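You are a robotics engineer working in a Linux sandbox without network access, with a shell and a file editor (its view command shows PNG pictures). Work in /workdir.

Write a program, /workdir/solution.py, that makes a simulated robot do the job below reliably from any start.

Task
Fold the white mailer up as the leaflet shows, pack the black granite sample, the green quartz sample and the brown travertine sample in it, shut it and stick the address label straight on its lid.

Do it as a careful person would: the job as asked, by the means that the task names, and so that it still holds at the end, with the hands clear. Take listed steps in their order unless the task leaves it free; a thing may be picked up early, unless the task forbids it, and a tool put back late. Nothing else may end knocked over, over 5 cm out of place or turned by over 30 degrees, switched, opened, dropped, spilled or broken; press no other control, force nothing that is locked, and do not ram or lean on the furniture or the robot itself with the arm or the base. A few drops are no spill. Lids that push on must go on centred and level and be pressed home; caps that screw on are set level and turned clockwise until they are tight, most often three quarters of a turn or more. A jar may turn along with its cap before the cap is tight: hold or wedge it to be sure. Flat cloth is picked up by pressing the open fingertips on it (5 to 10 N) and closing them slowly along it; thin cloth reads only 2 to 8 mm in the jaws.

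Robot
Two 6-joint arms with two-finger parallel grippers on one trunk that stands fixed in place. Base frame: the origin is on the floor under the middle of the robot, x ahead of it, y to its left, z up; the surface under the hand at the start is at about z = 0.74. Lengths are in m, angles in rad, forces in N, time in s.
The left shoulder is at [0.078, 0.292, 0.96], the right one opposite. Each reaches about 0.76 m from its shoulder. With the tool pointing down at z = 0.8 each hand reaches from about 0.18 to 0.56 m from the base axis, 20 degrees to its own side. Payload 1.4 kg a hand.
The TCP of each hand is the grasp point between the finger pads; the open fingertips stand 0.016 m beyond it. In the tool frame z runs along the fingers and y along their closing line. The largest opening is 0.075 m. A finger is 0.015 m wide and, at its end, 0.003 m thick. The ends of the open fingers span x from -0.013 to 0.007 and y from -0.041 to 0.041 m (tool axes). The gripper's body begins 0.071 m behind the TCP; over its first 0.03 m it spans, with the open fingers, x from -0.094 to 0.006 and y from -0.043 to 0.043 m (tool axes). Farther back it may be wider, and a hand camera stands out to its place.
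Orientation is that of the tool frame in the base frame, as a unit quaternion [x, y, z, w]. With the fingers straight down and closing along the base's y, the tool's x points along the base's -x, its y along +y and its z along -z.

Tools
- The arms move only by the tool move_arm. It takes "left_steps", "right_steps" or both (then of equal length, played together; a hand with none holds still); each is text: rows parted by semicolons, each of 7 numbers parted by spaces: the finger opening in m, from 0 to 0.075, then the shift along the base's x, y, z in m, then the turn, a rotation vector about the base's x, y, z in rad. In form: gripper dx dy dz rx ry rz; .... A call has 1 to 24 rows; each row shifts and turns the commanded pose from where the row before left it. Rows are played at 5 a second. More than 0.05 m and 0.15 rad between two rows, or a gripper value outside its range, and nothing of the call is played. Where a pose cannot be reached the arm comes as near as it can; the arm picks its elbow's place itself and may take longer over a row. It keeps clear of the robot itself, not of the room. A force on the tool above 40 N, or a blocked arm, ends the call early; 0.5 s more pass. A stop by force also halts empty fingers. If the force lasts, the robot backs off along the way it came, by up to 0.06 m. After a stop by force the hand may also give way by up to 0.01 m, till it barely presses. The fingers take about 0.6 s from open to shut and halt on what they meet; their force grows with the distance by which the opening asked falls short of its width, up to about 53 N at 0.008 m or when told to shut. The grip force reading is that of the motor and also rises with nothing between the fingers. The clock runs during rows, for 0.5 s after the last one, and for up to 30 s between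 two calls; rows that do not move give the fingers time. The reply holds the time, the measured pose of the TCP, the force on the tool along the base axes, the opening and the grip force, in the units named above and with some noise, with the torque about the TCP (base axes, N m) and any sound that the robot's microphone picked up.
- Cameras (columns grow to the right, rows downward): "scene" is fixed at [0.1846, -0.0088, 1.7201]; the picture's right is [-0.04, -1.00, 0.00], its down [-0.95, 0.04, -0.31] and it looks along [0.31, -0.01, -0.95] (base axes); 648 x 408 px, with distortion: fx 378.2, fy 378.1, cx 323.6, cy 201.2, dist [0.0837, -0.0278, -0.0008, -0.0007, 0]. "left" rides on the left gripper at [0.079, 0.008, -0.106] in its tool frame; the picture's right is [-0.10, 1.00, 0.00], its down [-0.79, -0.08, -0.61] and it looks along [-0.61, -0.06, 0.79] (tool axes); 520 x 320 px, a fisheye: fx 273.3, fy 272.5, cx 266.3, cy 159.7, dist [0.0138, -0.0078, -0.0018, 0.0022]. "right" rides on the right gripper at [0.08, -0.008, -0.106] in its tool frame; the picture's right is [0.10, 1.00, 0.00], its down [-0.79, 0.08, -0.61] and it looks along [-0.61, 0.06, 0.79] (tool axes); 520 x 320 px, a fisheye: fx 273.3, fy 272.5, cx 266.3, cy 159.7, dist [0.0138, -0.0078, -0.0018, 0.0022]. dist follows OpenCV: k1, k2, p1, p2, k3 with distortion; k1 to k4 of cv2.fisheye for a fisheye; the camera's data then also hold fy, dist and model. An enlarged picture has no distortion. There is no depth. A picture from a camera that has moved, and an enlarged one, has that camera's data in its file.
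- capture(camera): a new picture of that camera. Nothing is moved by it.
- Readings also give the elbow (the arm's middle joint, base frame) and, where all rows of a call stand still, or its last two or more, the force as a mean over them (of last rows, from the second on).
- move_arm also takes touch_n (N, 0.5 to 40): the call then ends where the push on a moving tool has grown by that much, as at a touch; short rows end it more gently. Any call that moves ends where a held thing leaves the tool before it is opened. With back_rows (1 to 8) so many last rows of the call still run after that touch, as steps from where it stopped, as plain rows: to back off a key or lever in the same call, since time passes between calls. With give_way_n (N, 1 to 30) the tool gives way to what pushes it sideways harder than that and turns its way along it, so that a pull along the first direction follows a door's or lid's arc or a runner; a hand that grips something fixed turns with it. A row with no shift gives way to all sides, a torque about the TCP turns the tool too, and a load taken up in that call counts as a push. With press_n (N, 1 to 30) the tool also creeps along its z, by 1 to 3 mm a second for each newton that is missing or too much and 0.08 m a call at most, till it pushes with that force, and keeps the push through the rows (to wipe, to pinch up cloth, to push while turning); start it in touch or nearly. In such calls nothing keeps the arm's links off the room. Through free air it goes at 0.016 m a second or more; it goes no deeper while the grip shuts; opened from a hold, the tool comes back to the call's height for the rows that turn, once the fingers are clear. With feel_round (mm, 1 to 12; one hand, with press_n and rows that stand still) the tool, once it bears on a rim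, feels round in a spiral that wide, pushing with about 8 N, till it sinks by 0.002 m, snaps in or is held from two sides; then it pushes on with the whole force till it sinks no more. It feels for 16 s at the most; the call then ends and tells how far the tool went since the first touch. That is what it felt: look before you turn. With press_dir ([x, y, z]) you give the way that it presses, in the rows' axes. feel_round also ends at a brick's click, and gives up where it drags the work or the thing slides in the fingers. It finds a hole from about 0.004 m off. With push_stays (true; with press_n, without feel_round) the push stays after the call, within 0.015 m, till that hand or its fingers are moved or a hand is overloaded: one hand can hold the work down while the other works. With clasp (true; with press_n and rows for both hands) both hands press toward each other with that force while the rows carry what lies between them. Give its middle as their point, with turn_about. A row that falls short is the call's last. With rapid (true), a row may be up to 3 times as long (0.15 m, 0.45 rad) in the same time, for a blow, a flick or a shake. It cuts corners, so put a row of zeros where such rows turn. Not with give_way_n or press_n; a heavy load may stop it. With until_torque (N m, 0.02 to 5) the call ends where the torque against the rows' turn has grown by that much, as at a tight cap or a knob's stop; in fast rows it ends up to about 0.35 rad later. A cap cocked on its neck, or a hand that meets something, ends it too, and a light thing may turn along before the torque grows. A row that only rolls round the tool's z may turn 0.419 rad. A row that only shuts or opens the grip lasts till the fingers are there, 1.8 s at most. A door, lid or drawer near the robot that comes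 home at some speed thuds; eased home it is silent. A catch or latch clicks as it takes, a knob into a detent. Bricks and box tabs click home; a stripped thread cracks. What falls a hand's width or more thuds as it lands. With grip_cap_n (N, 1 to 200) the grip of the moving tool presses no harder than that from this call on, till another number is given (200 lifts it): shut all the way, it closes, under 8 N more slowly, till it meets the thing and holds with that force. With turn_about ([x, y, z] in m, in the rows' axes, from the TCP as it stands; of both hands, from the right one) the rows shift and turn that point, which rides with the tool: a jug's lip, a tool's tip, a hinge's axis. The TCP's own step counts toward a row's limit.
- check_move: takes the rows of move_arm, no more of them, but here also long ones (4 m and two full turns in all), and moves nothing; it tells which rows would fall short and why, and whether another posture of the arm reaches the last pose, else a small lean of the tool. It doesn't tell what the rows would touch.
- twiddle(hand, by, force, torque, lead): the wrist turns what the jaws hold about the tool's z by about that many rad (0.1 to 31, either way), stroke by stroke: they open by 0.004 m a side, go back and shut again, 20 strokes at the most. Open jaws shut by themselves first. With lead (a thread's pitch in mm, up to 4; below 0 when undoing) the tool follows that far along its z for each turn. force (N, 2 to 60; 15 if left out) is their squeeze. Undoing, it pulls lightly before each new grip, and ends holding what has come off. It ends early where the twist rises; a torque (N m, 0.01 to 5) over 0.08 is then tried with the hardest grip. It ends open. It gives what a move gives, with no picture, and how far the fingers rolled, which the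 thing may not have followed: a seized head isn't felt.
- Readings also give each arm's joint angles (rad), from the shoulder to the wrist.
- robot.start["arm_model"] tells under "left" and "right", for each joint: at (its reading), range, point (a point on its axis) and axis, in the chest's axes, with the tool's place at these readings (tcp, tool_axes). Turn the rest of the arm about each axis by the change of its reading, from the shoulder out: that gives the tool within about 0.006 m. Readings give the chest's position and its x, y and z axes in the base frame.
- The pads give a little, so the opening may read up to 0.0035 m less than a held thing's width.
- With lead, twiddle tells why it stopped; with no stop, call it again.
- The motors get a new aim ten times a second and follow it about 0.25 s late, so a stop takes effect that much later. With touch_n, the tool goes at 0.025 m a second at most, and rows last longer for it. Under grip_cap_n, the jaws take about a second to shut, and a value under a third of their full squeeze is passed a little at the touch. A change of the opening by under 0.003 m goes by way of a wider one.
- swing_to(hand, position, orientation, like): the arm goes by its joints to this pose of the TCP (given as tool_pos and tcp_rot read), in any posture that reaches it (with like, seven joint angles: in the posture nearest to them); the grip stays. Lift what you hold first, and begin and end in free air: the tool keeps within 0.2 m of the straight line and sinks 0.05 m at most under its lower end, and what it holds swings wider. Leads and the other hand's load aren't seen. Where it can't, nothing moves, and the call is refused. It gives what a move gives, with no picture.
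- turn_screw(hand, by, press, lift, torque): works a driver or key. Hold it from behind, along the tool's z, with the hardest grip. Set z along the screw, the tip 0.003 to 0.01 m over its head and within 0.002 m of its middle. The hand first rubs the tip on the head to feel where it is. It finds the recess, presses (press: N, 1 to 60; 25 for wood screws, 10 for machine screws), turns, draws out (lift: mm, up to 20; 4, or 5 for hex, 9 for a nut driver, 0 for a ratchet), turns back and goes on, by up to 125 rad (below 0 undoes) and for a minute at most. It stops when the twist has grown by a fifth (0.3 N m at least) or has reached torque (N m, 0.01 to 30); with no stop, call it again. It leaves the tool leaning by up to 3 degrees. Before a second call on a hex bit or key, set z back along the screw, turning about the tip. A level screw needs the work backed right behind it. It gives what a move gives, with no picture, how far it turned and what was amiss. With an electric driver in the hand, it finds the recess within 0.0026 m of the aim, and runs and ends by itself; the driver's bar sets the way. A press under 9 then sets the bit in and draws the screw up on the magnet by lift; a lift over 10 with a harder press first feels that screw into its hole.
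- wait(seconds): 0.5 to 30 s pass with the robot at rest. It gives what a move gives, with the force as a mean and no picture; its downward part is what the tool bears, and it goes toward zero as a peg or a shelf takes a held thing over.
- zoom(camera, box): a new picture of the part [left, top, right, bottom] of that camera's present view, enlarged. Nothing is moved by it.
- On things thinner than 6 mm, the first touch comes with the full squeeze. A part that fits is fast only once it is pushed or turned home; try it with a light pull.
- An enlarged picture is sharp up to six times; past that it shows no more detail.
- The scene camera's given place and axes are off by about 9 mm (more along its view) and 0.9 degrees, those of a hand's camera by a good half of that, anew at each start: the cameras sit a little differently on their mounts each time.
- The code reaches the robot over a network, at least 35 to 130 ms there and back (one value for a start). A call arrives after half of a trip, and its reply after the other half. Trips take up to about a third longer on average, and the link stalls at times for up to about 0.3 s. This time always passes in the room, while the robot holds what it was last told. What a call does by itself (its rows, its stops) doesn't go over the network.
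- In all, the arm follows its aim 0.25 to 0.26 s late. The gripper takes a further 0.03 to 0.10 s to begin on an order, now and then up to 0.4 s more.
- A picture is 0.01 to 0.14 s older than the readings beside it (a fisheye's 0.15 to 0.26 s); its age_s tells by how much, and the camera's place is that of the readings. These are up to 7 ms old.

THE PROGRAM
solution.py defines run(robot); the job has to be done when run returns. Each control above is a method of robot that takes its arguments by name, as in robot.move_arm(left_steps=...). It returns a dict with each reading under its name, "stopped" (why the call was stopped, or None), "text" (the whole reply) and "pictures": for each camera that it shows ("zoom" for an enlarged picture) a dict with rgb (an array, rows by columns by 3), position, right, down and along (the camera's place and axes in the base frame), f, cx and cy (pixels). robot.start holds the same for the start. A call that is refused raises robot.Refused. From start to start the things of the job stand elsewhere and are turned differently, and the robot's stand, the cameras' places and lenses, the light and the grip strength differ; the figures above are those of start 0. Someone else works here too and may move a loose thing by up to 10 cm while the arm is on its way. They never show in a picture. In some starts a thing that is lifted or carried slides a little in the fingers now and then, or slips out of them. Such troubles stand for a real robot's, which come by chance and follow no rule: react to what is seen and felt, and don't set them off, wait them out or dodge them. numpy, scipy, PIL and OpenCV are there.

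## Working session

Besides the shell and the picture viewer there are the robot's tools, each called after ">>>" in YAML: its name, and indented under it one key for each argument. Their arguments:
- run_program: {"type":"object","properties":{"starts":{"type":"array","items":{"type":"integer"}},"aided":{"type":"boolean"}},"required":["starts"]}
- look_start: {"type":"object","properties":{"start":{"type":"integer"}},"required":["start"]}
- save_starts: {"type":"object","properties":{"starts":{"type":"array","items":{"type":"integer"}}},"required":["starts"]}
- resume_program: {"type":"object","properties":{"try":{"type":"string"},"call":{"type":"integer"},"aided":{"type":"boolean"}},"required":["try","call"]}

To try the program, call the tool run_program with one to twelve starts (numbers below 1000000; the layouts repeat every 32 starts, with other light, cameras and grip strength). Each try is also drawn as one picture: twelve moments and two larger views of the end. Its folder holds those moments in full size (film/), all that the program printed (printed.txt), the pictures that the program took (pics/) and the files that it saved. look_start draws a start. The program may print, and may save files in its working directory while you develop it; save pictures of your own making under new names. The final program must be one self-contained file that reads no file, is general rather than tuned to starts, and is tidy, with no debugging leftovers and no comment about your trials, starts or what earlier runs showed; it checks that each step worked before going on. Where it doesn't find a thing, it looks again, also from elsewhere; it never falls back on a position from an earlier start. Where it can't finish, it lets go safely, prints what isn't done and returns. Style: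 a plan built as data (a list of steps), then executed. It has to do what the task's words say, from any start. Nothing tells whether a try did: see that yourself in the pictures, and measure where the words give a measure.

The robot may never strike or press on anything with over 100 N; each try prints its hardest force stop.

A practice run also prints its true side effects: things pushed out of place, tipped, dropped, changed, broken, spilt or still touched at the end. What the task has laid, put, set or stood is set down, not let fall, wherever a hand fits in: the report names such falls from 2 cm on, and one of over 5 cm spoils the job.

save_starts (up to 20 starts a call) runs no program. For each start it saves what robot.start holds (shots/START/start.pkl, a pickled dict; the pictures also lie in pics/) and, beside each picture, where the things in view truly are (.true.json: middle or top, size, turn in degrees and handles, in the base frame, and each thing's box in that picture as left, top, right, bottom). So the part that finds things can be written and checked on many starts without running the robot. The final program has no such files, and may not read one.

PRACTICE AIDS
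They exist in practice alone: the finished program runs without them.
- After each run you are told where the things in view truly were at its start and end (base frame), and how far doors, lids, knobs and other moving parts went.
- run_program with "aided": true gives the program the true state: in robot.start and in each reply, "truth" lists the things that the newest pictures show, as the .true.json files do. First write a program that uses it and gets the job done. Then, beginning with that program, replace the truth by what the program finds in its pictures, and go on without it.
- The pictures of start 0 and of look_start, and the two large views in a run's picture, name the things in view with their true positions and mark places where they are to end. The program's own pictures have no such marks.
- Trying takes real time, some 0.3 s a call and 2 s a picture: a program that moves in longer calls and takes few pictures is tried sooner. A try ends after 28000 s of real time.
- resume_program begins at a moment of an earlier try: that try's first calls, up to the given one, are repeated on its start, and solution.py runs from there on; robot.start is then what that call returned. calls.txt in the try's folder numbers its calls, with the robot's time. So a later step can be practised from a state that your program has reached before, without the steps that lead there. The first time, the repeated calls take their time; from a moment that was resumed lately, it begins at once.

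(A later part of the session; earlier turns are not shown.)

>>> run_program:
  starts: [64,65,66,68,69,70,71,72,74,75,77,79]
  aided: true

```text
start 64: the program ran to its end; ended at 798 s after 494 calls; force stops 0; side effects: sample box flap is still touched; picture: runs/096_start64/film.png
truly, at the start (base frame, m): white mailer middle [0.411, -0.019, 0.741], turned -103.0 degrees; black granite sample middle [0.384, 0.251, 0.748], turned 6.0 degrees; white mailer inside top [0.415, -0.02, 0.743], turned -103.0 degrees; green quartz sample middle [0.552, 0.275, 0.748], turned 57.0 degrees; brown travertine sample middle [0.618, 0.158, 0.748], turned -125.0 degrees; address label middle [0.633, -0.259, 0.8], turned -121.0 degrees; white mailer right front ear middle [0.301, -0.101, 0.741], turned to -0.0 degrees (shut 90.0, open 0.0); white mailer right outer wall middle [0.385, -0.137, 0.741], turned to -0.0 degrees (shut 90.0, open 0.0); white mailer left front ear middle [0.346, 0.102, 0.741], turned to -0.0 degrees (shut 90.0, open 0.0); white mailer front wall middle [0.322, 0.001, 0.741], turned to -0.0 degrees (shut 90.0, open 0.0); white mailer right wall top middle [0.376, -0.177, 0.741], turned to 0.0 degrees (shut 90.0, open 0.0); white mailer left inner wall middle [0.455, 0.178, 0.741], turned to 0.0 degrees (shut 90.0, open 0.0); white mailer left wall top middle [0.447, 0.139, 0.741], turned to 0.0 degrees (shut 90.0, open 0.0); white mailer left outer wall middle [0.438, 0.099, 0.741], turned to -0.0 degrees (shut 90.0, open 0.0); white mailer right inner wall middle [0.368, -0.216, 0.741], turned to 0.0 degrees (shut 90.0, open 0.0); white mailer right back ear middle [0.477, -0.14, 0.741], turned to 0.0 degrees (shut 90.0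, open 0.0)
truly, at the end (base frame, m): white mailer middle [0.452, -0.03, 0.741], turned -93.0 degrees; black granite sample middle [0.46, -0.03, 0.751], turned 90.0 degrees; green quartz sample middle [0.457, -0.029, 0.767], turned 88.0 degrees; brown travertine sample middle [0.464, -0.031, 0.783], turned -89.0 degrees; address label middle [0.633, -0.259, 0.8], turned -121.0 degrees; white mailer right lid wing middle [0.443, -0.102, 0.821], turned to 88.5 degrees (shut 90.0, open 0.0); white mailer right wall top middle [0.449, -0.11, 0.817], turned to 88.6 degrees (shut 90.0, open 0.0); white mailer right front ear middle [0.415, -0.108, 0.78], turned to 89.4 degrees (shut 90.0, open 0.0); white mailer right outer wall middle [0.448, -0.113, 0.779], turned to 89.6 degrees (shut 90.0, open 0.0); white mailer right inner wall middle [0.449, -0.106, 0.78], turned to 91.4 degrees (shut 90.0, open 0.0); white mailer tuck flap middle [0.406, -0.027, 0.905], turned to -37.8 degrees (shut 90.0, open 0.0); white mailer lid middle [0.461, -0.03, 0.845], turned to 56.3 degrees (shut 90.0, open 0.0); white mailer front wall middle [0.395, -0.027, 0.778], turned to 83.9 degrees (shut 90.0, open 0.0); white mailer back wall middle [0.506, -0.032, 0.779], turned to 90.9 degrees (shut 90.0, open 0.0); white mailer left lid wing middle [0.45, 0.043, 0.821], turned to 88.7 degrees (shut 90.0, open 0.0); white mailer left wall top middle [0.456, 0.05, 0.817], turned to 84.3 degrees (shut 90.0, open 0.0)
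truly, parts that move: white mailer right front ear turns from 90 (shut) to 0 (open) degrees: -0 at the start, -0 to 136.5 on the way, 89.4 at the end; white mailer right outer wall turns from 90 (shut) to 0 (open) degrees: -0 at the start, -6.8 to 91.5 on the way, 89.6 at the end; white mailer left front ear turns from 90 (shut) to 0 (open) degrees: -0 at the start, -0 to 156.7 on the way, 89.5 at the end; white mailer front wall turns from 90 (shut) to 0 (open) degrees: -0 at the start, -0 to 132.7 on the way, 83.9 at the end; white mailer right wall top turns from 90 (shut) to 0 (open) degrees: 0 at the start, -10.8 to 98.2 on the way, 88.6 at the end; white mailer left inner wall turns from 90 (shut) to 0 (open) degrees: 0 at the start, 0 to 111.8 on the way, 95.1 at the end; white mailer left wall top turns from 90 (shut) to 0 (open) degrees: 0 at the start, 0 to 92.5 on the way, 84.3 at the end; white mailer left outer wall turns from 90 (shut) to 0 (open) degrees: -0 at the start, -0 to 90.3 on the way, 89.7 at the end

start 65: the program ran to its end; ended at 698 s after 398 calls; force stops 0; side effects: none; picture: runs/096_start65/film.png
truly, at the start (base frame, m): white mailer middle [0.44, -0.08, 0.741], turned -91.0 degrees; black granite sample middle [0.38, 0.201, 0.748], turned -114.0 degrees; white mailer inside top [0.444, -0.08, 0.743], turned -91.0 degrees; green quartz sample middle [0.598, 0.092, 0.748], turned 153.0 degrees; brown travertine sample middle [0.731, 0.086, 0.748], turned -79.0 degrees; address label middle [0.581, -0.359, 0.8], turned -109.0 degrees; white mailer front wall middle [0.349, -0.078, 0.741], turned to -0.0 degrees (shut 90.0, open 0.0); white mailer right front ear middle [0.348, -0.182, 0.741],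 turned to -0.0 degrees (shut 90.0, open 0.0); white mailer right outer wall middle [0.438, -0.201, 0.741], turned to -0.0 degrees (shut 90.0, open 0.0); white mailer left front ear middle [0.352, 0.026, 0.741], turned to -0.0 degrees (shut 90.0, open 0.0); white mailer right wall top middle [0.437, -0.242, 0.741], turned to 0.0 degrees (shut 90.0, open 0.0); white mailer right inner wall middle [0.436, -0.282, 0.741], turned to 0.0 degrees (shut 90.0, open 0.0); white mailer left outer wall middle [0.442, 0.041, 0.741], turned to -0.0 degrees (shut 90.0, open 0.0); white mailer back wall middle [0.532, -0.082, 0.741], turned to -0.0 degrees (shut 90.0, open 0.0); white mailer right back ear middle [0.528, -0.186, 0.741], turned to 0.0 degrees (shut 90.0, open 0.0); white mailer left wall top middle [0.443, 0.082, 0.741], turned to 0.0 degrees (shut 90.0, open 0.0)
truly, at the end (base frame, m): white mailer middle [0.422, -0.044, 0.741], turned -88.0 degrees; black granite sample middle [0.419, -0.043, 0.751], turned -88.0 degrees; white mailer inside top [0.426, -0.043, 0.743], turned -88.0 degrees; green quartz sample middle [0.422, -0.043, 0.767], turned -178.0 degrees; brown travertine sample middle [0.732, 0.086, 0.748], turned -79.0 degrees; address label middle [0.581, -0.359, 0.8], turned -109.0 degrees; white mailer right wall top middle [0.425, -0.124, 0.817], turned to 84.1 degrees (shut 90.0, open 0.0); white mailer right front ear middle [0.392, -0.125, 0.78], turned to 89.4 degrees (shut 90.0, open 0.0); white mailer right lid wing middle [0.489, -0.141, 0.868], turned to -0.1 degrees (shut 90.0, open 0.0); label feeder middle [0.614, -0.371, 0.77], turned -109.0 degrees; white mailer right outer wall middle [0.425, -0.127, 0.779], turned to 89.6 degrees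 (shut 90.0, open 0.0); white mailer right inner wall middle [0.425, -0.12, 0.78], turned to 95.3 degrees (shut 90.0, open 0.0); white mailer left lid wing middle [0.481, 0.059, 0.868], turned to -0.0 degrees (shut 90.0, open 0.0); white mailer front wall middle [0.364, -0.046, 0.778], turned to 84.5 degrees (shut 90.0, open 0.0); white mailer left wall top middle [0.419, 0.037, 0.817], turned to 84.1 degrees (shut 90.0, open 0.0); white mailer left front ear middle [0.385, 0.035, 0.78], turned to 89.4 degrees (shut 90.0, open 0.0)
truly, parts that move: white mailer front wall turns from 90 (shut) to 0 (open) degrees: -0 at the start, -0 to 132.9 on the way, 84.5 at the end; white mailer right front ear turns from 90 (shut) to 0 (open) degrees: -0 at the start, -0 to 136.8 on the way, 89.4 at the end; white mailer right outer wall turns from 90 (shut) to 0 (open) degrees: -0 at the start, -0 to 91 on the way, 89.6 at the end; white mailer left front ear turns from 90 (shut) to 0 (open) degrees: -0 at the start, -0 to 157 on the way, 89.4 at the end; white mailer right wall top turns from 90 (shut) to 0 (open) degrees: 0 at the start, 0 to 98.6 on the way, 84.1 at the end; white mailer right inner wall turns from 90 (shut) to 0 (open) degrees: 0 at the start, 0 to 110.9 on the way, 95.3 at the end; white mailer left outer wall turns from 90 (shut) to 0 (open) degrees: -0 at the start, -6.7 to 90.3 on the way, 89.6 at the end; white mailer back wall turns from 90 (shut) to 0 (open) degrees: -0 at the start, -0.7 to 126.7 on the way, 86 at the end

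start 66: the program ran to its end; ended at 849 s after 526 calls; force stops 0; side effects: sample box flap is still touched; picture: runs/096_start66/film.png
truly, at the start (base frame, m): white mailer middle [0.311, 0.075, 0.741], turned -110.0 degrees; black granite sample middle [0.271, 0.342, 0.748], turned -167.0 degrees; white mailer inside top [0.315, 0.074, 0.743], turned -110.0 degrees; green quartz sample middle [0.495, 0.332, 0.748], turned -171.0 degrees; brown travertine sample middle [0.365, 0.357, 0.748], turned 14.0 degrees; address label middle [0.493, -0.184, 0.8], turned -110.0 degrees; white mailer right outer wall middle [0.27, -0.038, 0.741], turned to -0.0 degrees (shut 90.0, open 0.0); white mailer left front ear middle [0.263, 0.204, 0.741], turned to -0.0 degrees (shut 90.0, open 0.0); white mailer right front ear middle [0.191, 0.009, 0.741], turned to -0.0 degrees (shut 90.0, open 0.0); white mailer right wall top middle [0.256, -0.077, 0.741], turned to 0.0 degrees (shut 90.0, open 0.0); white mailer left wall top middle [0.367, 0.227, 0.741], turned to 0.0 degrees (shut 90.0, open 0.0); white mailer left inner wall middle [0.381, 0.265, 0.741], turned to 0.0 degrees (shut 90.0, open 0.0); white mailer front wall middle [0.226, 0.107, 0.741], turned to -0.0 degrees (shut 90.0, open 0.0); white mailer left outer wall middle [0.353, 0.189, 0.741], turned to -0.0 degrees (shut 90.0, open 0.0); white mailer right back ear middle [0.36, -0.053, 0.741], turned to 0.0 degrees (shut 90.0, open 0.0); white mailer right inner wall middle [0.242, -0.114, 0.741], turned to 0.0 degrees (shut 90.0, open 0.0)
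truly, at the end (base frame, m): white mailer middle [0.432, 0.041, 0.741], turned -80.0 degrees; black granite sample middle [0.431, 0.038, 0.751], turned 99.0 degrees; white mailer inside top [0.436, 0.042, 0.743], turned -80.0 degrees; green quartz sample middle [0.43, 0.037, 0.767], turned -83.0 degrees; brown travertine sample middle [0.428, 0.037, 0.783], turned 97.0 degrees; address label middle [0.493, -0.184, 0.8], turned -110.0 degrees; white mailer left wall top middle [0.418, 0.12, 0.816], turned to 91.8 degrees (shut 90.0, open 0.0); white mailer left lid wing middle [0.438, 0.12, 0.857], turned to 80.9 degrees (shut 90.0, open 0.0); white mailer left front ear middle [0.385, 0.114, 0.78], turned to 89.4 degrees (shut 90.0, open 0.0); white mailer left outer wall middle [0.418, 0.124, 0.779], turned to 89.6 degrees (shut 90.0, open 0.0); white mailer left inner wall middle [0.419, 0.117, 0.779], turned to 87.6 degrees (shut 90.0, open 0.0); white mailer left back ear middle [0.451, 0.126, 0.78], turned to 89.4 degrees (shut 90.0, open 0.0); white mailer front wall middle [0.376, 0.031, 0.778], turned to 84.6 degrees (shut 90.0, open 0.0); white mailer lid middle [0.477, 0.049, 0.866], turned to 23.3 degrees (shut 90.0, open 0.0); white mailer tuck flap middle [0.435, 0.042, 0.937], turned to 34.7 degrees (shut 90.0, open 0.0); white mailer back wall middle [0.489, 0.051, 0.779], turned to 84.2 degrees (shut 90.0, open 0.0)
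truly, parts that move: white mailer right outer wall turns from 90 (shut) to 0 (open) degrees: -0 at the start, -6.7 to 90.5 on the way, 89.6 at the end; white mailer left front ear turns from 90 (shut) to 0 (open) degrees: -0 at the start, -0 to 157.3 on the way, 89.4 at the end; white mailer right front ear turns from 90 (shut) to 0 (open) degrees: -0 at the start, -0 to 139.3 on the way, 89.4 at the end; white mailer right wall top turns from 90 (shut) to 0 (open) degrees: 0 at the start, -11.4 to 97.7 on the way, 83.6 at the end; white mailer left wall top turns from 90 (shut) to 0 (open) degrees: 0 at the start, 0 to 95 on the way, 91.8 at the end; white mailer left inner wall turns from 90 (shut) to 0 (open) degrees: 0 at the start, 0 to 112.6 on the way, 87.6 at the end; white mailer front wall turns from 90 (shut) to 0 (open) degrees: -0 at the start, -0 to 131.9 on the way, 84.6 at the end; white mailer left outer wall turns from 90 (shut) to 0 (open) degrees: -0 at the start, -0.1 to 90.4 on the way, 89.6 at the end

start 68: the program ran to its end; ended at 956 s after 609 calls; force stops 1, the hardest at 40 N; side effects: none; picture: runs/096_start68/film.png
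truly, at the start (base frame, m): white mailer middle [0.436, 0.118, 0.741], turned -158.0 degrees; black granite sample middle [0.342, 0.32, 0.748], turned 144.0 degrees; white mailer inside top [0.437, 0.115, 0.743], turned -158.0 degrees; green quartz sample middle [0.502, 0.363, 0.748], turned 91.0 degrees; brown travertine sample middle [0.637, 0.344, 0.748], turned -83.0 degrees; address label middle [0.455, -0.218, 0.8], turned -103.0 degrees; white mailer right inner wall middle [0.249, 0.042, 0.741], turned to 0.0 degrees (shut 90.0, open 0.0); white mailer right wall top middle [0.286, 0.057, 0.741], turned to 0.0 degrees (shut 90.0, open 0.0); white mailer right back ear middle [0.373, -0.005, 0.741], turned to 0.0 degrees (shut 90.0, open 0.0); white mailer right outer wall middle [0.324, 0.072, 0.741], turned to -0.0 degrees (shut 90.0, open 0.0); white mailer right lid wing middle [0.412, -0.087, 0.741], turned to 0.0 degrees (shut 90.0, open 0.0); white mailer right front ear middle [0.305, 0.162, 0.741], turned to -0.0 degrees (shut 90.0, open 0.0); white mailer back wall middle [0.47, 0.033, 0.741], turned to -0.0 degrees (shut 90.0, open 0.0); white mailer lid middle [0.504, -0.05, 0.741], turned to -0.0 degrees (shut 90.0, open 0.0); white mailer front wall middle [0.401, 0.203, 0.741], turned to 0.0 degrees (shut 90.0, open 0.0); label feeder middle [0.49, -0.226, 0.77], turned -103.0 degrees
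truly, at the end (base frame, m): white mailer middle [0.369, 0.1, 0.741], turned -158.0 degrees; black granite sample middle [0.368, 0.101, 0.751], turned 22.0 degrees; white mailer inside top [0.37, 0.097, 0.743], turned -158.0 degrees; green quartz sample middle [0.371, 0.095, 0.767], turned -68.0 degrees; brown travertine sample middle [0.369, 0.096, 0.783], turned -160.0 degrees; address label middle [0.455, -0.218, 0.8], turned -103.0 degrees; white mailer front wall middle [0.348, 0.153, 0.779], turned to 85.4 degrees (shut 90.0, open 0.0); white mailer left front ear middle [0.431, 0.161, 0.779], turned to 89.5 degrees (shut 90.0, open 0.0); label feeder middle [0.49, -0.226, 0.77], turned -103.0 degrees; white mailer left wall top middle [0.443, 0.13, 0.817], turned to 89.4 degrees (shut 90.0, open 0.0); white mailer tuck flap middle [0.379, 0.075, 0.928], turned to 79.4 degrees (shut 90.0, open 0.0); white mailer right front ear middle [0.282, 0.101, 0.779], turned to 89.5 degrees (shut 90.0, open 0.0); white mailer left inner wall middle [0.44, 0.129, 0.78], turned to 90.1 degrees (shut 90.0, open 0.0); white mailer left outer wall middle [0.446, 0.132, 0.779], turned to 89.6 degrees (shut 90.0, open 0.0); white mailer left lid wing middle [0.465, 0.1, 0.869], turned to 52.3 degrees (shut 90.0, open 0.0); white mailer right wall top middle [0.295, 0.07, 0.817], turned to 89.1 degrees (shut 90.0, open 0.0)
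truly, parts that move: white mailer right inner wall turns from 90 (shut) to 0 (open) degrees: 0 at the start, 0 to 107.8 on the way, 90.4 at the end; white mailer right wall top turns from 90 (shut) to 0 (open) degrees: 0 at the start, 0 to 98 on the way, 89.1 at the end; white mailer right back ear turns from 90 (shut) to 0 (open) degrees: 0 at the start, -0.1 to 132.8 on the way, 89.5 at the end; white mailer right outer wall turns from 90 (shut) to 0 (open) degrees: -0 at the start, -0.2 to 90.6 on the way, 89.6 at the end; white mailer right lid wing turns from 90 (shut) to 0 (open) degrees: 0 at the start, 0 to 96.9 on the way, 55.4 at the end; white mailer right front ear turns from 90 (shut) to 0 (open) degrees: -0 at the start, -0 to 139.1 on the way, 89.5 at the end; white mailer back wall turns from 90 (shut) to 0 (open) degrees: -0 at the start, -0.8 to 127.3 on the way, 87.9 at the end; white mailer lid turns from 90 (shut) to 0 (open) degrees: -0 at the start, -17.1 to 50.3 on the way, 0 at the end

start 69: the program ran to its end; ended at 756 s after 462 calls; force stops 1, the hardest at 52 N; side effects: sample granite is still touched; picture: runs/096_start69/film.png
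truly, at the start (base frame, m): white mailer middle [0.399, -0.021, 0.741], turned -115.0 degrees; black granite sample middle [0.329, 0.248, 0.748], turned -106.0 degrees; white mailer inside top [0.402, -0.023, 0.743], turned -115.0 degrees; green quartz sample middle [0.413, 0.254, 0.748], turned -96.0 degrees; brown travertine sample middle [0.574, 0.156, 0.748], turned 84.0 degrees; address label middle [0.53, -0.264, 0.8], turned -116.0 degrees; white mailer right outer wall middle [0.347, -0.13, 0.741], turned to -0.0 degrees (shut 90.0, open 0.0); white mailer right front ear middle [0.273, -0.077, 0.741], turned to -0.0 degrees (shut 90.0, open 0.0); white mailer left front ear middle [0.362, 0.112, 0.741], turned to -0.0 degrees (shut 90.0, open 0.0); white mailer right wall top middle [0.33, -0.167, 0.741], turned to 0.0 degrees (shut 90.0, open 0.0); white mailer right inner wall middle [0.313, -0.204, 0.741], turned to 0.0 degrees (shut 90.0, open 0.0); white mailer left wall top middle [0.468, 0.126, 0.741], turned to 0.0 degrees (shut 90.0, open 0.0); white mailer left outer wall middle [0.45, 0.089, 0.741], turned to -0.0 degrees (shut 90.0, open 0.0); white mailer front wall middle [0.316, 0.018, 0.741], turned to -0.0 degrees (shut 90.0, open 0.0); white mailer left inner wall middle [0.485, 0.162, 0.741], turned to 0.0 degrees (shut 90.0, open 0.0); white mailer right back ear middle [0.436, -0.153, 0.741], turned to 0.0 degrees (shut 90.0, open 0.0)
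truly, at the end (base frame, m): white mailer middle [0.391, 0.048, 0.741], turned -90.0 degrees; black granite sample middle [0.379, 0.046, 0.864], turned -179.0 degrees; white mailer inside top [0.395, 0.048, 0.743], turned -90.0 degrees; green quartz sample middle [0.623, 0.257, 0.748], turned -94.0 degrees; brown travertine sample middle [0.597, 0.173, 0.748], turned 78.0 degrees; address label middle [0.53, -0.264, 0.8], turned -116.0 degrees; white mailer lid middle [0.453, 0.047, 0.869], turned to 0.1 degrees (shut 90.0, open 0.0); white mailer right wall top middle [0.39, -0.033, 0.817], turned to 89.7 degrees (shut 90.0, open 0.0); white mailer front wall middle [0.334, 0.048, 0.779], turned to 86.1 degrees (shut 90.0, open 0.0); white mailer left wall top middle [0.391, 0.128, 0.817], turned to 83.4 degrees (shut 90.0, open 0.0); white mailer tuck flap middle [0.458, 0.047, 0.955], turned to 1.0 degrees (shut 90.0, open 0.0); white mailer right inner wall middle [0.39, -0.029, 0.78], turned to 89.7 degrees (shut 90.0, open 0.0); white mailer back wall middle [0.447, 0.047, 0.779], turned to 86.1 degrees (shut 90.0, open 0.0); white mailer right front ear middle [0.358, -0.032, 0.779], turned to 89.5 degrees (shut 90.0, open 0.0); white mailer left inner wall middle [0.391, 0.124, 0.78], turned to 96.0 degrees (shut 90.0, open 0.0); white mailer left front ear middle [0.359, 0.128, 0.779], turned to 89.5 degrees (shut 90.0, open 0.0)
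truly, parts that move: white mailer right outer wall turns from 90 (shut) to 0 (open) degrees: -0 at the start, -0 to 91.4 on the way, 89.6 at the end; white mailer right front ear turns from 90 (shut) to 0 (open) degrees: -0 at the start, -0 to 140.3 on the way, 89.5 at the end; white mailer left front ear turns from 90 (shut) to 0 (open) degrees: -0 at the start, -0.1 to 160.6 on the way, 89.5 at the end; white mailer right wall top turns from 90 (shut) to 0 (open) degrees: 0 at the start, 0 to 98.6 on the way, 89.7 at the end; white mailer right inner wall turns from 90 (shut) to 0 (open) degrees: 0 at the start, 0 to 107.1 on the way, 89.7 at the end; white mailer left wall top turns from 90 (shut) to 0 (open) degrees: 0 at the start, -10.7 to 98 on the way, 83.4 at the end; white mailer left outer wall turns from 90 (shut) to 0 (open) degrees: -0 at the start, -6.8 to 90.4 on the way, 89.6 at the end; white mailer front wall turns from 90 (shut) to 0 (open) degrees: -0 at the start, -0.6 to 132.3 on the way, 86.1 at the end

start 70: the program ran to its end; ended at 438 s after 241 calls; force stops 2, the hardest at 40 N; side effects: sample feed is still touched; sample box is still touched; picture: runs/096_start70/film.png
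truly, at the start (base frame, m): white mailer middle [0.32, 0.008, 0.741], turned -87.0 degrees; black granite sample middle [0.232, 0.29, 0.748], turned 50.0 degrees; white mailer inside top [0.324, 0.008, 0.743], turned -87.0 degrees; green quartz sample middle [0.506, 0.253, 0.748], turned -10.0 degrees; brown travertine sample middle [0.363, 0.306, 0.748], turned 4.0 degrees; address label middle [0.436, -0.209, 0.8], turned -68.0 degrees; white mailer front wall middle [0.229, 0.003, 0.741], turned to -0.0 degrees (shut 90.0, open 0.0); white mailer right front ear middle [0.236, -0.101, 0.741], turned to -0.0 degrees (shut 90.0, open 0.0); white mailer right outer wall middle [0.327, -0.113, 0.741], turned to -0.0 degrees (shut 90.0, open 0.0); white mailer left front ear middle [0.225, 0.107, 0.741], turned to -0.0 degrees (shut 90.0, open 0.0); white mailer back wall middle [0.412, 0.013, 0.741], turned to -0.0 degrees (shut 90.0, open 0.0); white mailer left wall top middle [0.311, 0.169, 0.741], turned to 0.0 degrees (shut 90.0, open 0.0); white mailer left inner wall middle [0.309, 0.21, 0.741], turned to 0.0 degrees (shut 90.0, open 0.0); white mailer right wall top middle [0.329, -0.154, 0.741], turned to 0.0 degrees (shut 90.0, open 0.0); white mailer left outer wall middle [0.314, 0.129, 0.741], turned to -0.0 degrees (shut 90.0, open 0.0); white mailer right back ear middle [0.416, -0.091, 0.741], turned to 0.0 degrees (shut 90.0, open 0.0)
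truly, at the end (base frame, m): white mailer middle [0.334, -0.074, 0.741], turned -91.0 degrees; black granite sample middle [0.232, 0.29, 0.748], turned 50.0 degrees; white mailer inside top [0.338, -0.074, 0.743], turned -91.0 degrees; green quartz sample middle [0.506, 0.253, 0.748], turned -10.0 degrees; brown travertine sample middle [0.363, 0.306, 0.748], turned 4.0 degrees; address label middle [0.426, -0.254, 0.762], turned -132.0 degrees; white mailer right back ear middle [0.399, -0.179, 0.775], turned to 2.0 degrees (shut 90.0, open 0.0); white mailer left front ear middle [0.289, 0.01, 0.784], turned to 82.1 degrees (shut 90.0, open 0.0); white mailer right lid wing middle [0.436, -0.175, 0.858], turned to -1.4 degrees (shut 90.0, open 0.0); white mailer front wall middle [0.266, -0.073, 0.776], turned to 68.3 degrees (shut 90.0, open 0.0); label feeder middle [0.469, -0.193, 0.77], turned -68.0 degrees; white mailer left back ear middle [0.38, 0.01, 0.784], turned to 80.5 degrees (shut 90.0, open 0.0); white mailer left outer wall middle [0.335, 0.047, 0.742], turned to 0.1 degrees (shut 90.0, open 0.0); white mailer back wall middle [0.402, -0.075, 0.776], turned to 67.8 degrees (shut 90.0, open 0.0); white mailer right outer wall middle [0.332, -0.195, 0.742], turned to 0.1 degrees (shut 90.0, open 0.0); white mailer right wall top middle [0.332, -0.236, 0.742], turned to 0.9 degrees (shut 90.0, open 0.0)
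truly, parts that move: white mailer front wall turns from 90 (shut) to 0 (open) degrees: -0 at the start, -0.8 to 133.6 on the way, 68.3 at the end; white mailer right front ear turns from 90 (shut) to 0 (open) degrees: -0 at the start, -0 to 141.8 on the way, 83.5 at the end; white mailer right outer wall turns from 90 (shut) to 0 (open) degrees: -0 at the start, -3.1 to 0.8 on the way, 0.1 at the end; white mailer left front ear turns from 90 (shut) to 0 (open) degrees: -0 at the start, -0 to 139.7 on the way, 82.1 at the end; white mailer back wall turns from 90 (shut) to 0 (open) degrees: -0 at the start, -0.7 to 125.5 on the way, 67.8 at the end; white mailer left wall top turns from 90 (shut) to 0 (open) degrees: 0 at the start, -14.7 to 11.5 on the way, 1 at the end; white mailer left inner wall turns from 90 (shut) to 0 (open) degrees: 0 at the start, -21.2 to 11.7 on the way, 1.2 at the end; white mailer right wall top turns from 90 (shut) to 0 (open) degrees: 0 at the start, -1 to 1 on the way, 0.9 at the end

start 71: the program ran to its end; ended at 910 s after 576 calls; force stops 0; side effects: none; picture: runs/096_start71/film.png
truly, at the start (base frame, m): white mailer middle [0.386, 0.015, 0.741], turned -75.0 degrees; black granite sample middle [0.289, 0.298, 0.748], turned 142.0 degrees; white mailer inside top [0.39, 0.016, 0.743], turned -75.0 degrees; green quartz sample middle [0.442, 0.315, 0.748], turned 10.0 degrees; brown travertine sample middle [0.559, 0.231, 0.748], turned -129.0 degrees; address label middle [0.54, -0.223, 0.8], turned -108.0 degrees; white mailer left inner wall middle [0.336, 0.21, 0.741], turned to 0.0 degrees (shut 90.0, open 0.0); white mailer left wall top middle [0.346, 0.171, 0.741], turned to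 0.0 degrees (shut 90.0, open 0.0); white mailer left outer wall middle [0.356, 0.132, 0.741], turned to -0.0 degrees (shut 90.0, open 0.0); white mailer left back ear middle [0.447, 0.138, 0.741], turned to 0.0 degrees (shut 90.0, open 0.0); white mailer left front ear middle [0.273, 0.093, 0.741], turned to -0.0 degrees (shut 90.0, open 0.0); white mailer right front ear middle [0.325, -0.109, 0.741], turned to -0.0 degrees (shut 90.0, open 0.0); white mailer front wall middle [0.298, -0.008, 0.741], turned to -0.0 degrees (shut 90.0, open 0.0); white mailer left lid wing middle [0.536, 0.157, 0.741], turned to 0.0 degrees (shut 90.0, open 0.0); white mailer back wall middle [0.475, 0.038, 0.741], turned to -0.0 degrees (shut 90.0, open 0.0); white mailer right outer wall middle [0.417, -0.103, 0.741], turned to -0.0 degrees (shut 90.0, open 0.0)
truly, at the end (base frame, m): white mailer middle [0.426, 0.069, 0.741], turned -90.0 degrees; black granite sample middle [0.423, 0.069, 0.751], turned -91.0 degrees; white mailer inside top [0.43, 0.069, 0.743], turned -90.0 degrees; green quartz sample middle [0.423, 0.069, 0.767], turned 91.0 degrees; brown travertine sample middle [0.426, 0.068, 0.783], turned -91.0 degrees; address label middle [0.54, -0.223, 0.8], turned -108.0 degrees; white mailer right front ear middle [0.393, -0.011, 0.779], turned to 89.4 degrees (shut 90.0, open 0.0); white mailer right wall top middle [0.426, -0.011, 0.817], turned to 82.6 degrees (shut 90.0, open 0.0); white mailer left wall top middle [0.427, 0.15, 0.817], turned to 85.4 degrees (shut 90.0, open 0.0); white mailer left lid wing middle [0.446, 0.145, 0.857], turned to 81.5 degrees (shut 90.0, open 0.0); white mailer right lid wing middle [0.445, -0.007, 0.857], turned to 81.7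 degrees (shut 90.0, open 0.0); white mailer left front ear middle [0.394, 0.15, 0.779], turned to 89.4 degrees (shut 90.0, open 0.0); white mailer right outer wall middle [0.426, -0.014, 0.779], turned to 89.6 degrees (shut 90.0, open 0.0); white mailer right inner wall middle [0.426, -0.007, 0.78], turned to 96.8 degrees (shut 90.0, open 0.0); white mailer front wall middle [0.37, 0.07, 0.779], turned to 86.1 degrees (shut 90.0, open 0.0); white mailer left outer wall middle [0.427, 0.153, 0.779], turned to 89.6 degrees (shut 90.0, open 0.0)
truly, parts that move: white mailer left inner wall turns from 90 (shut) to 0 (open) degrees: 0 at the start, 0 to 110.7 on the way, 94 at the end; white mailer left wall top turns from 90 (shut) to 0 (open) degrees: 0 at the start, -0.1 to 98 on the way, 85.4 at the end; white mailer left outer wall turns from 90 (shut) to 0 (open) degrees: -0 at the start, -0 to 90.5 on the way, 89.6 at the end; white mailer left back ear turns from 90 (shut) to 0 (open) degrees: 0 at the start, 0 to 153.2 on the way, 89.4 at the end; white mailer left front ear turns from 90 (shut) to 0 (open) degrees: -0 at the start, -0 to 161.2 on the way, 89.4 at the end; white mailer right front ear turns from 90 (shut) to 0 (open) degrees: -0 at the start, -0 to 137.6 on the way, 89.4 at the end; white mailer front wall turns from 90 (shut) to 0 (open) degrees: -0 at the start, -1.1 to 130.5 on the way, 86.1 at the end; white mailer left lid wing turns from 90 (shut) to 0 (open) degrees: 0 at the start, -0.1 to 93.4 on the way, 81.5 at the end

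start 72: the program ran to its end; ended at 934 s after 572 calls; force stops 0; side effects: sample travertine is still touched; picture: runs/096_start72/film.png
truly, at the start (base frame, m): white mailer middle [0.353, -0.057, 0.741], turned -74.0 degrees; black granite sample middle [0.306, 0.256, 0.748], turned -122.0 degrees; white mailer inside top [0.357, -0.056, 0.743], turned -74.0 degrees; green quartz sample middle [0.606, 0.199, 0.748], turned 105.0 degrees; brown travertine sample middle [0.462, 0.224, 0.748], turned -50.0 degrees; address label middle [0.494, -0.294, 0.8], turned -95.0 degrees; white mailer front wall middle [0.265, -0.082, 0.741], turned to -0.0 degrees (shut 90.0, open 0.0); white mailer right front ear middle [0.294, -0.182, 0.741], turned to -0.0 degrees (shut 90.0, open 0.0); white mailer right outer wall middle [0.385, -0.174, 0.741], turned to -0.0 degrees (shut 90.0, open 0.0); white mailer back wall middle [0.441, -0.033, 0.741], turned to -0.0 degrees (shut 90.0, open 0.0); white mailer right wall top middle [0.396, -0.213, 0.741], turned to 0.0 degrees (shut 90.0, open 0.0); white mailer right back ear middle [0.468, -0.133, 0.741], turned to 0.0 degrees (shut 90.0, open 0.0); white mailer left front ear middle [0.238, 0.019, 0.741], turned to -0.0 degrees (shut 90.0, open 0.0); white mailer left outer wall middle [0.32, 0.059, 0.741], turned to -0.0 degrees (shut 90.0, open 0.0); white mailer right inner wall middle [0.407, -0.252, 0.741], turned to 0.0 degrees (shut 90.0, open 0.0); white mailer left inner wall middle [0.299, 0.137, 0.741], turned to 0.0 degrees (shut 90.0, open 0.0)
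truly, at the end (base frame, m): white mailer middle [0.398, 0.045, 0.741], turned -90.0 degrees; black granite sample middle [0.397, 0.045, 0.751], turned -89.0 degrees; white mailer inside top [0.402, 0.045, 0.743], turned -90.0 degrees; green quartz sample middle [0.399, 0.046, 0.767], turned 90.0 degrees; brown travertine sample middle [0.392, 0.047, 0.864], turned -89.0 degrees; address label middle [0.494, -0.294, 0.8], turned -95.0 degrees; white mailer lid middle [0.461, 0.045, 0.869], turned to -0.2 degrees (shut 90.0, open 0.0); white mailer left wall top middle [0.398, 0.125, 0.817], turned to 89.7 degrees (shut 90.0, open 0.0); white mailer right wall top middle [0.398, -0.035, 0.817], turned to 89.8 degrees (shut 90.0, open 0.0); white mailer front wall middle [0.341, 0.045, 0.779], turned to 85.7 degrees (shut 90.0, open 0.0); white mailer tuck flap middle [0.467, 0.045, 0.955], turned to 1.0 degrees (shut 90.0, open 0.0); white mailer back wall middle [0.455, 0.045, 0.779], turned to 86.0 degrees (shut 90.0, open 0.0); white mailer left inner wall middle [0.398, 0.122, 0.78], turned to 89.8 degrees (shut 90.0, open 0.0); white mailer left front ear middle [0.366, 0.125, 0.779], turned to 89.5 degrees (shut 90.0, open 0.0); white mailer right inner wall middle [0.398, -0.031, 0.78], turned to 89.7 degrees (shut 90.0, open 0.0); white mailer left outer wall middle [0.398, 0.129, 0.779], turned to 89.6 degrees (shut 90.0, open 0.0)
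truly, parts that move: white mailer front wall turns from 90 (shut) to 0 (open) degrees: -0 at the start, -0 to 130.7 on the way, 85.7 at the end; white mailer right front ear turns from 90 (shut) to 0 (open) degrees: -0 at the start, -0 to 140.2 on the way, 89.4 at the end; white mailer right outer wall turns from 90 (shut) to 0 (open) degrees: -0 at the start, -0 to 91 on the way, 89.6 at the end; white mailer back wall turns from 90 (shut) to 0 (open) degrees: -0 at the start, -0.8 to 126.8 on the way, 86 at the end; white mailer right wall top turns from 90 (shut) to 0 (open) degrees: 0 at the start, -0.4 to 98.6 on the way, 89.8 at the end; white mailer right back ear turns from 90 (shut) to 0 (open) degrees: 0 at the start, 0 to 136.4 on the way, 89.4 at the end; white mailer left front ear turns from 90 (shut) to 0 (open) degrees: -0 at the start, -0 to 162.4 on the way, 89.5 at the end; white mailer left outer wall turns from 90 (shut) to 0 (open) degrees: -0 at the start, -6.8 to 90.5 on the way, 89.6 at the end

start 74: the program ran to its end; ended at 967 s after 585 calls; force stops 0; side effects: sample box flap is still touched; picture: runs/096_start74/film.png
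truly, at the start (base frame, m): white mailer middle [0.348, -0.002, 0.741], turned -69.0 degrees; black granite sample middle [0.242, 0.345, 0.748], turned 36.0 degrees; white mailer inside top [0.351, -0.001, 0.743], turned -69.0 degrees; green quartz sample middle [0.37, 0.265, 0.748], turned -57.0 degrees; brown travertine sample middle [0.547, 0.289, 0.748], turned -76.0 degrees; address label middle [0.505, -0.19, 0.8], turned -118.0 degrees; white mailer left inner wall middle [0.276, 0.187, 0.741], turned to 0.0 degrees (shut 90.0, open 0.0); white mailer left wall top middle [0.29, 0.149, 0.741], turned to 0.0 degrees (shut 90.0, open 0.0); white mailer left outer wall middle [0.304, 0.111, 0.741], turned to -0.0 degrees (shut 90.0, open 0.0); white mailer left back ear middle [0.395, 0.127, 0.741], turned to 0.0 degrees (shut 90.0, open 0.0); white mailer front wall middle [0.262, -0.035, 0.741], turned to 0.0 degrees (shut 90.0, open 0.0); white mailer right front ear middle [0.3, -0.132, 0.741], turned to -0.0 degrees (shut 90.0, open 0.0); white mailer left lid wing middle [0.481, 0.155, 0.741], turned to 0.0 degrees (shut 90.0, open 0.0); white mailer left front ear middle [0.226, 0.063, 0.741], turned to -0.0 degrees (shut 90.0, open 0.0); white mailer right outer wall middle [0.391, -0.115, 0.741], turned to -0.0 degrees (shut 90.0, open 0.0); white mailer back wall middle [0.433, 0.03, 0.741], turned to -0.0 degrees (shut 90.0, open 0.0)
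truly, at the end (base frame, m): white mailer middle [0.448, 0.059, 0.741], turned -101.0 degrees; green quartz sample middle [0.452, 0.059, 0.767], turned -101.0 degrees; brown travertine sample middle [0.457, 0.059, 0.783], turned -103.0 degrees; address label middle [0.505, -0.19, 0.8], turned -118.0 degrees; white mailer left wall top middle [0.463, 0.138, 0.817], turned to 86.7 degrees (shut 90.0, open 0.0); white mailer left front ear middle [0.43, 0.144, 0.78], turned to 89.5 degrees (shut 90.0, open 0.0); white mailer tuck flap middle [0.374, 0.074, 0.86], turned to -32.5 degrees (shut 90.0, open 0.0); white mailer left lid wing middle [0.458, 0.131, 0.799], turned to 88.9 degrees (shut 90.0, open 0.0); white mailer left outer wall middle [0.464, 0.141, 0.779], turned to 89.6 degrees (shut 90.0, open 0.0); white mailer left inner wall middle [0.462, 0.134, 0.78], turned to 92.9 degrees (shut 90.0, open 0.0); white mailer front wall middle [0.391, 0.07, 0.778], turned to 84.3 degrees (shut 90.0, open 0.0); white mailer lid middle [0.449, 0.059, 0.827], turned to 78.1 degrees (shut 90.0, open 0.0); white mailer back wall middle [0.5, 0.049, 0.779], turned to 90.9 degrees (shut 90.0, open 0.0); white mailer right lid wing middle [0.431, -0.011, 0.799], turned to 89.0 degrees (shut 90.0, open 0.0); white mailer right wall top middle [0.432, -0.019, 0.817], turned to 82.9 degrees (shut 90.0, open 0.0); white mailer right front ear middle [0.399, -0.013, 0.78], turned to 89.5 degrees (shut 90.0, open 0.0)
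truly, parts that move: white mailer left inner wall turns from 90 (shut) to 0 (open) degrees: 0 at the start, 0 to 111.6 on the way, 92.9 at the end; white mailer left wall top turns from 90 (shut) to 0 (open) degrees: 0 at the start, 0 to 93.3 on the way, 86.7 at the end; white mailer left outer wall turns from 90 (shut) to 0 (open) degrees: -0 at the start, -0 to 90.3 on the way, 89.6 at the end; white mailer left back ear turns from 90 (shut) to 0 (open) degrees: 0 at the start, 0 to 151.9 on the way, 89.4 at the end; white mailer front wall turns from 90 (shut) to 0 (open) degrees: 0 at the start, 0 to 132.7 on the way, 84.3 at the end; white mailer right front ear turns from 90 (shut) to 0 (open) degrees: -0 at the start, -0 to 138.4 on the way, 89.5 at the end; white mailer left lid wing turns from 90 (shut) to 0 (open) degrees: 0 at the start, -1.7 to 89.4 on the way, 88.9 at the end; white mailer left front ear turns from 90 (shut) to 0 (open) degrees: -0 at the start, -0 to 158.1 on the way, 89.5 at the end

start 75: the program ran to its end; ended at 221 s after 160 calls; force stops 0; side effects: none; picture: runs/096_start75/film.png
truly, at the start (base frame, m): white mailer middle [0.435, -0.012, 0.741], turned -107.0 degrees; black granite sample middle [0.443, 0.299, 0.748], turned 85.0 degrees; white mailer inside top [0.439, -0.013, 0.743], turned -107.0 degrees; green quartz sample middle [0.372, 0.223, 0.748], turned -61.0 degrees; brown travertine sample middle [0.627, 0.273, 0.748], turned -52.0 degrees; address label middle [0.496, -0.267, 0.8], turned -105.0 degrees; white mailer right front ear middle [0.318, -0.084, 0.741], turned to -0.0 degrees (shut 90.0, open 0.0); white mailer right outer wall middle [0.399, -0.127, 0.741],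 turned to -0.0 degrees (shut 90.0, open 0.0); white mailer right wall top middle [0.387, -0.166, 0.741], turned to 0.0 degrees (shut 90.0, open 0.0); white mailer front wall middle [0.348, 0.015, 0.741], turned to 0.0 degrees (shut 90.0, open 0.0); white mailer right inner wall middle [0.375, -0.205, 0.741], turned to 0.0 degrees (shut 90.0, open 0.0); white mailer left front ear middle [0.379, 0.114, 0.741], turned to -0.0 degrees (shut 90.0, open 0.0); white mailer right back ear middle [0.49, -0.138, 0.741], turned to 0.0 degrees (shut 90.0, open 0.0); white mailer left inner wall middle [0.494, 0.181, 0.741], turned to 0.0 degrees (shut 90.0, open 0.0); white mailer left wall top middle [0.483, 0.143, 0.741], turned to 0.0 degrees (shut 90.0, open 0.0); white mailer left outer wall middle [0.471, 0.104, 0.741], turned to -0.0 degrees (shut 90.0, open 0.0)
truly, at the end (base frame, m): white mailer middle [0.374, -0.064, 0.741], turned -88.0 degrees; black granite sample middle [0.622, 0.174, 0.748], turned 78.0 degrees; white mailer inside top [0.378, -0.064, 0.743], turned -88.0 degrees; green quartz sample middle [0.577, 0.329, 0.748], turned -87.0 degrees; brown travertine sample middle [0.627, 0.273, 0.748], turned -52.0 degrees; address label middle [0.496, -0.267, 0.8], turned -105.0 degrees; white mailer right inner wall middle [0.382, -0.266, 0.742], turned to 0.0 degrees (shut 90.0, open 0.0); white mailer right wall top middle [0.381, -0.226, 0.742], turned to 0.0 degrees (shut 90.0, open 0.0); white mailer right front ear middle [0.289, -0.172, 0.742], turned to 0.0 degrees (shut 90.0, open 0.0); white mailer right outer wall middle [0.379, -0.185, 0.742], turned to 0.0 degrees (shut 90.0, open 0.0); label feeder middle [0.53, -0.276, 0.77], turned -105.0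 degrees
truly, parts that move: white mailer right front ear turns from 90 (shut) to 0 (open) degrees: -0 at the start, -0 to 0.1 on the way, 0 at the end; white mailer right outer wall turns from 90 (shut) to 0 (open) degrees: -0 at the start, -0 to -0 on the way, 0 at the end; white mailer right wall top turns from 90 (shut) to 0 (open) degrees: 0 at the start, 0 to 0 on the way, 0 at the end; white mailer front wall turns from 90 (shut) to 0 (open) degrees: 0 at the start, 0 to 0.2 on the way, 0.2 at the end; white mailer right inner wall turns from 90 (shut) to 0 (open) degrees: 0 at the start, 0 to 0 on the way, 0 at the end; white mailer left front ear turns from 90 (shut) to 0 (open) degrees: -0 at the start, -0 to -0 on the way, -0 at the end; white mailer right back ear turns from 90 (shut) to 0 (open) degrees: 0 at the start, 0 to 0.1 on the way, 0.1 at the end; white mailer left inner wall turns from 90 (shut) to 0 (open) degrees: 0 at the start, 0 to 10.5 on the way, 0 at the end

start 77: the program ran to its end; ended at 894 s after 551 calls; force stops 0; side effects: none; picture: runs/096_start77/film.png
truly, at the start (base frame, m): white mailer middle [0.384, 0.168, 0.741], turned -117.0 degrees; black granite sample middle [0.264, 0.34, 0.748], turned 53.0 degrees; white mailer inside top [0.388, 0.166, 0.743], turned -117.0 degrees; green quartz sample middle [0.356, 0.4, 0.748], turned -67.0 degrees; brown travertine sample middle [0.596, 0.297, 0.748], turned -46.0 degrees; address label middle [0.504, -0.147, 0.8], turned -120.0 degrees; white mailer right inner wall middle [0.291, -0.012, 0.741], turned to 0.0 degrees (shut 90.0, open 0.0); white mailer right wall top middle [0.31, 0.024, 0.741], turned to 0.0 degrees (shut 90.0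, open 0.0); white mailer right outer wall middle [0.329, 0.06, 0.741], turned to -0.0 degrees (shut 90.0, open 0.0); white mailer right front ear middle [0.256, 0.117, 0.741], turned to -0.0 degrees (shut 90.0, open 0.0); white mailer right back ear middle [0.416, 0.034, 0.741], turned to 0.0 degrees (shut 90.0, open 0.0); white mailer left front ear middle [0.352, 0.302, 0.741], turned to -0.0 degrees (shut 90.0, open 0.0); white mailer front wall middle [0.303, 0.21, 0.741], turned to -0.0 degrees (shut 90.0, open 0.0); white mailer right lid wing middle [0.499, -0.004, 0.741], turned to 0.0 degrees (shut 90.0, open 0.0); white mailer back wall middle [0.466, 0.126, 0.741], turned to -0.0 degrees (shut 90.0, open 0.0); white mailer left outer wall middle [0.44, 0.275, 0.741], turned to -0.0 degrees (shut 90.0, open 0.0)
truly, at the end (base frame, m): white mailer middle [0.433, 0.067, 0.741], turned -83.0 degrees; black granite sample middle [0.433, 0.063, 0.751], turned -84.0 degrees; white mailer inside top [0.437, 0.068, 0.743], turned -83.0 degrees; green quartz sample middle [0.431, 0.065, 0.767], turned -83.0 degrees; brown travertine sample middle [0.434, 0.065, 0.783], turned -84.0 degrees; address label middle [0.506, -0.136, 0.8], turned -118.0 degrees; white mailer left lid wing middle [0.442, 0.146, 0.857], turned to 80.9 degrees (shut 90.0, open 0.0); white mailer left wall top middle [0.422, 0.147, 0.817], turned to 88.8 degrees (shut 90.0, open 0.0); white mailer left front ear middle [0.39, 0.142, 0.779], turned to 89.4 degrees (shut 90.0, open 0.0); white mailer left outer wall middle [0.422, 0.15, 0.779], turned to 89.6 degrees (shut 90.0, open 0.0); white mailer left inner wall middle [0.423, 0.143, 0.78], turned to 90.7 degrees (shut 90.0, open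 0.0); white mailer left back ear middle [0.455, 0.151, 0.78], turned to 89.4 degrees (shut 90.0, open 0.0); white mailer tuck flap middle [0.438, 0.068, 0.94], turned to 28.9 degrees (shut 90.0, open 0.0); label feeder middle [0.534, -0.165, 0.77], turned -120.0 degrees; white mailer lid middle [0.478, 0.073, 0.866], turned to 22.5 degrees (shut 90.0, open 0.0); white mailer front wall middle [0.377, 0.06, 0.779], turned to 86.5 degrees (shut 90.0, open 0.0)
truly, parts that move: white mailer right inner wall turns from 90 (shut) to 0 (open) degrees: 0 at the start, -11.7 to 103.6 on the way, 93.5 at the end; white mailer right wall top turns from 90 (shut) to 0 (open) degrees: 0 at the start, -11.3 to 99.1 on the way, 85.9 at the end; white mailer right outer wall turns from 90 (shut) to 0 (open) degrees: -0 at the start, -6.7 to 90.6 on the way, 89.6 at the end; white mailer right front ear turns from 90 (shut) to 0 (open) degrees: -0 at the start, -0 to 140 on the way, 89.4 at the end; white mailer right back ear turns from 90 (shut) to 0 (open) degrees: 0 at the start, -1.6 to 134.1 on the way, 89.4 at the end; white mailer left front ear turns from 90 (shut) to 0 (open) degrees: -0 at the start, -0 to 160.5 on the way, 89.4 at the end; white mailer front wall turns from 90 (shut) to 0 (open) degrees: -0 at the start, -0 to 132.5 on the way, 86.5 at the end; white mailer right lid wing turns from 90 (shut) to 0 (open) degrees: 0 at the start, -0.6 to 98.5 on the way, 81.1 at the end

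start 79: the program ran to its end; ended at 818 s after 494 calls; force stops 0; side effects: sample granite is still touched; picture: runs/096_start79/film.png
truly, at the start (base frame, m): white mailer middle [0.539, -0.141, 0.741], turned 36.0 degrees; black granite sample middle [0.397, 0.21, 0.748], turned -18.0 degrees; white mailer inside top [0.536, -0.138, 0.743], turned 36.0 degrees; green quartz sample middle [0.499, 0.185, 0.748], turned 11.0 degrees; brown travertine sample middle [0.614, 0.116, 0.748], turned 175.0 degrees; address label middle [0.583, -0.346, 0.8], turned -93.0 degrees; white mailer left lid wing middle [0.352, -0.053, 0.741], turned to 0.0 degrees (shut 90.0, open 0.0); white mailer left back ear middle [0.402, -0.129, 0.741], turned to 0.0 degrees (shut 90.0, open 0.0); white mailer left wall top middle [0.408, -0.236, 0.741], turned to 0.0 degrees (shut 90.0, open 0.0); white mailer left inner wall middle [0.375, -0.26, 0.741], turned to 0.0 degrees (shut 90.0, open 0.0); white mailer left outer wall middle [0.441, -0.212, 0.741], turned to -0.0 degrees (shut 90.0, open 0.0); white mailer lid middle [0.432, 0.006, 0.741], turned to -0.0 degrees (shut 90.0, open 0.0); white mailer back wall middle [0.485, -0.067, 0.741], turned to -0.0 degrees (shut 90.0, open 0.0); white mailer tuck flap middle [0.382, 0.076, 0.741], turned to -0.0 degrees (shut 90.0, open 0.0); white mailer left front ear middle [0.507, -0.275, 0.741], turned to -0.0 degrees (shut 90.0, open 0.0); white mailer right lid wing middle [0.514, 0.064, 0.741], turned to 0.0 degrees (shut 90.0, open 0.0)
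truly, at the end (base frame, m): white mailer middle [0.415, -0.044, 0.742], turned -86.0 degrees; black granite sample middle [0.405, -0.04, 0.865], turned 94.0 degrees; white mailer inside top [0.419, -0.044, 0.743], turned -86.0 degrees; green quartz sample middle [0.55, 0.249, 0.748], turned 83.0 degrees; brown travertine sample middle [0.645, 0.191, 0.748], turned 170.0 degrees; address label middle [0.583, -0.346, 0.8], turned -93.0 degrees; white mailer lid middle [0.477, -0.04, 0.869], turned to 0.1 degrees (shut 90.0, open 0.0); white mailer left wall top middle [0.409, 0.036, 0.816], turned to 94.9 degrees (shut 90.0, open 0.0); white mailer front wall middle [0.359, -0.048, 0.779], turned to 86.5 degrees (shut 90.0, open 0.0); white mailer right wall top middle [0.42, -0.124, 0.817], turned to 88.9 degrees (shut 90.0, open 0.0); white mailer tuck flap middle [0.482, -0.039, 0.955], turned to 1.0 degrees (shut 90.0, open 0.0); white mailer left inner wall middle [0.409, 0.033, 0.779], turned to 85.4 degrees (shut 90.0, open 0.0); white mailer back wall middle [0.471, -0.04, 0.779], turned to 86.2 degrees (shut 90.0, open 0.0); white mailer left front ear middle [0.377, 0.034, 0.779], turned to 89.5 degrees (shut 90.0, open 0.0); white mailer left outer wall middle [0.409, 0.039, 0.779], turned to 89.6 degrees (shut 90.0, open 0.0); white mailer left lid wing middle [0.47, 0.06, 0.868], turned to -0.0 degrees (shut 90.0, open 0.0)
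truly, parts that move: white mailer left lid wing turns from 90 (shut) to 0 (open) degrees: 0 at the start, 0 to 0.5 on the way, -0 at the end; white mailer left back ear turns from 90 (shut) to 0 (open) degrees: 0 at the start, -1.5 to 152.9 on the way, 89.5 at the end; white mailer left wall top turns from 90 (shut) to 0 (open) degrees: 0 at the start, -11.3 to 98.4 on the way, 94.9 at the end; white mailer left inner wall turns from 90 (shut) to 0 (open) degrees: 0 at the start, -12.3 to 109.5 on the way, 85.4 at the end; white mailer left outer wall turns from 90 (shut) to 0 (open) degrees: -0 at the start, -6.7 to 90.4 on the way, 89.6 at the end; white mailer lid turns from 90 (shut) to 0 (open) degrees: -0 at the start, -0 to 9.1 on the way, 0.1 at the end; white mailer back wall turns from 90 (shut) to 0 (open) degrees: -0 at the start, -0.6 to 126.5 on the way, 86.2 at the end; white mailer tuck flap turns from 90 (shut) to 0 (open) degrees: -0 at the start, -0 to 2.6 on the way, 1 at the end
```

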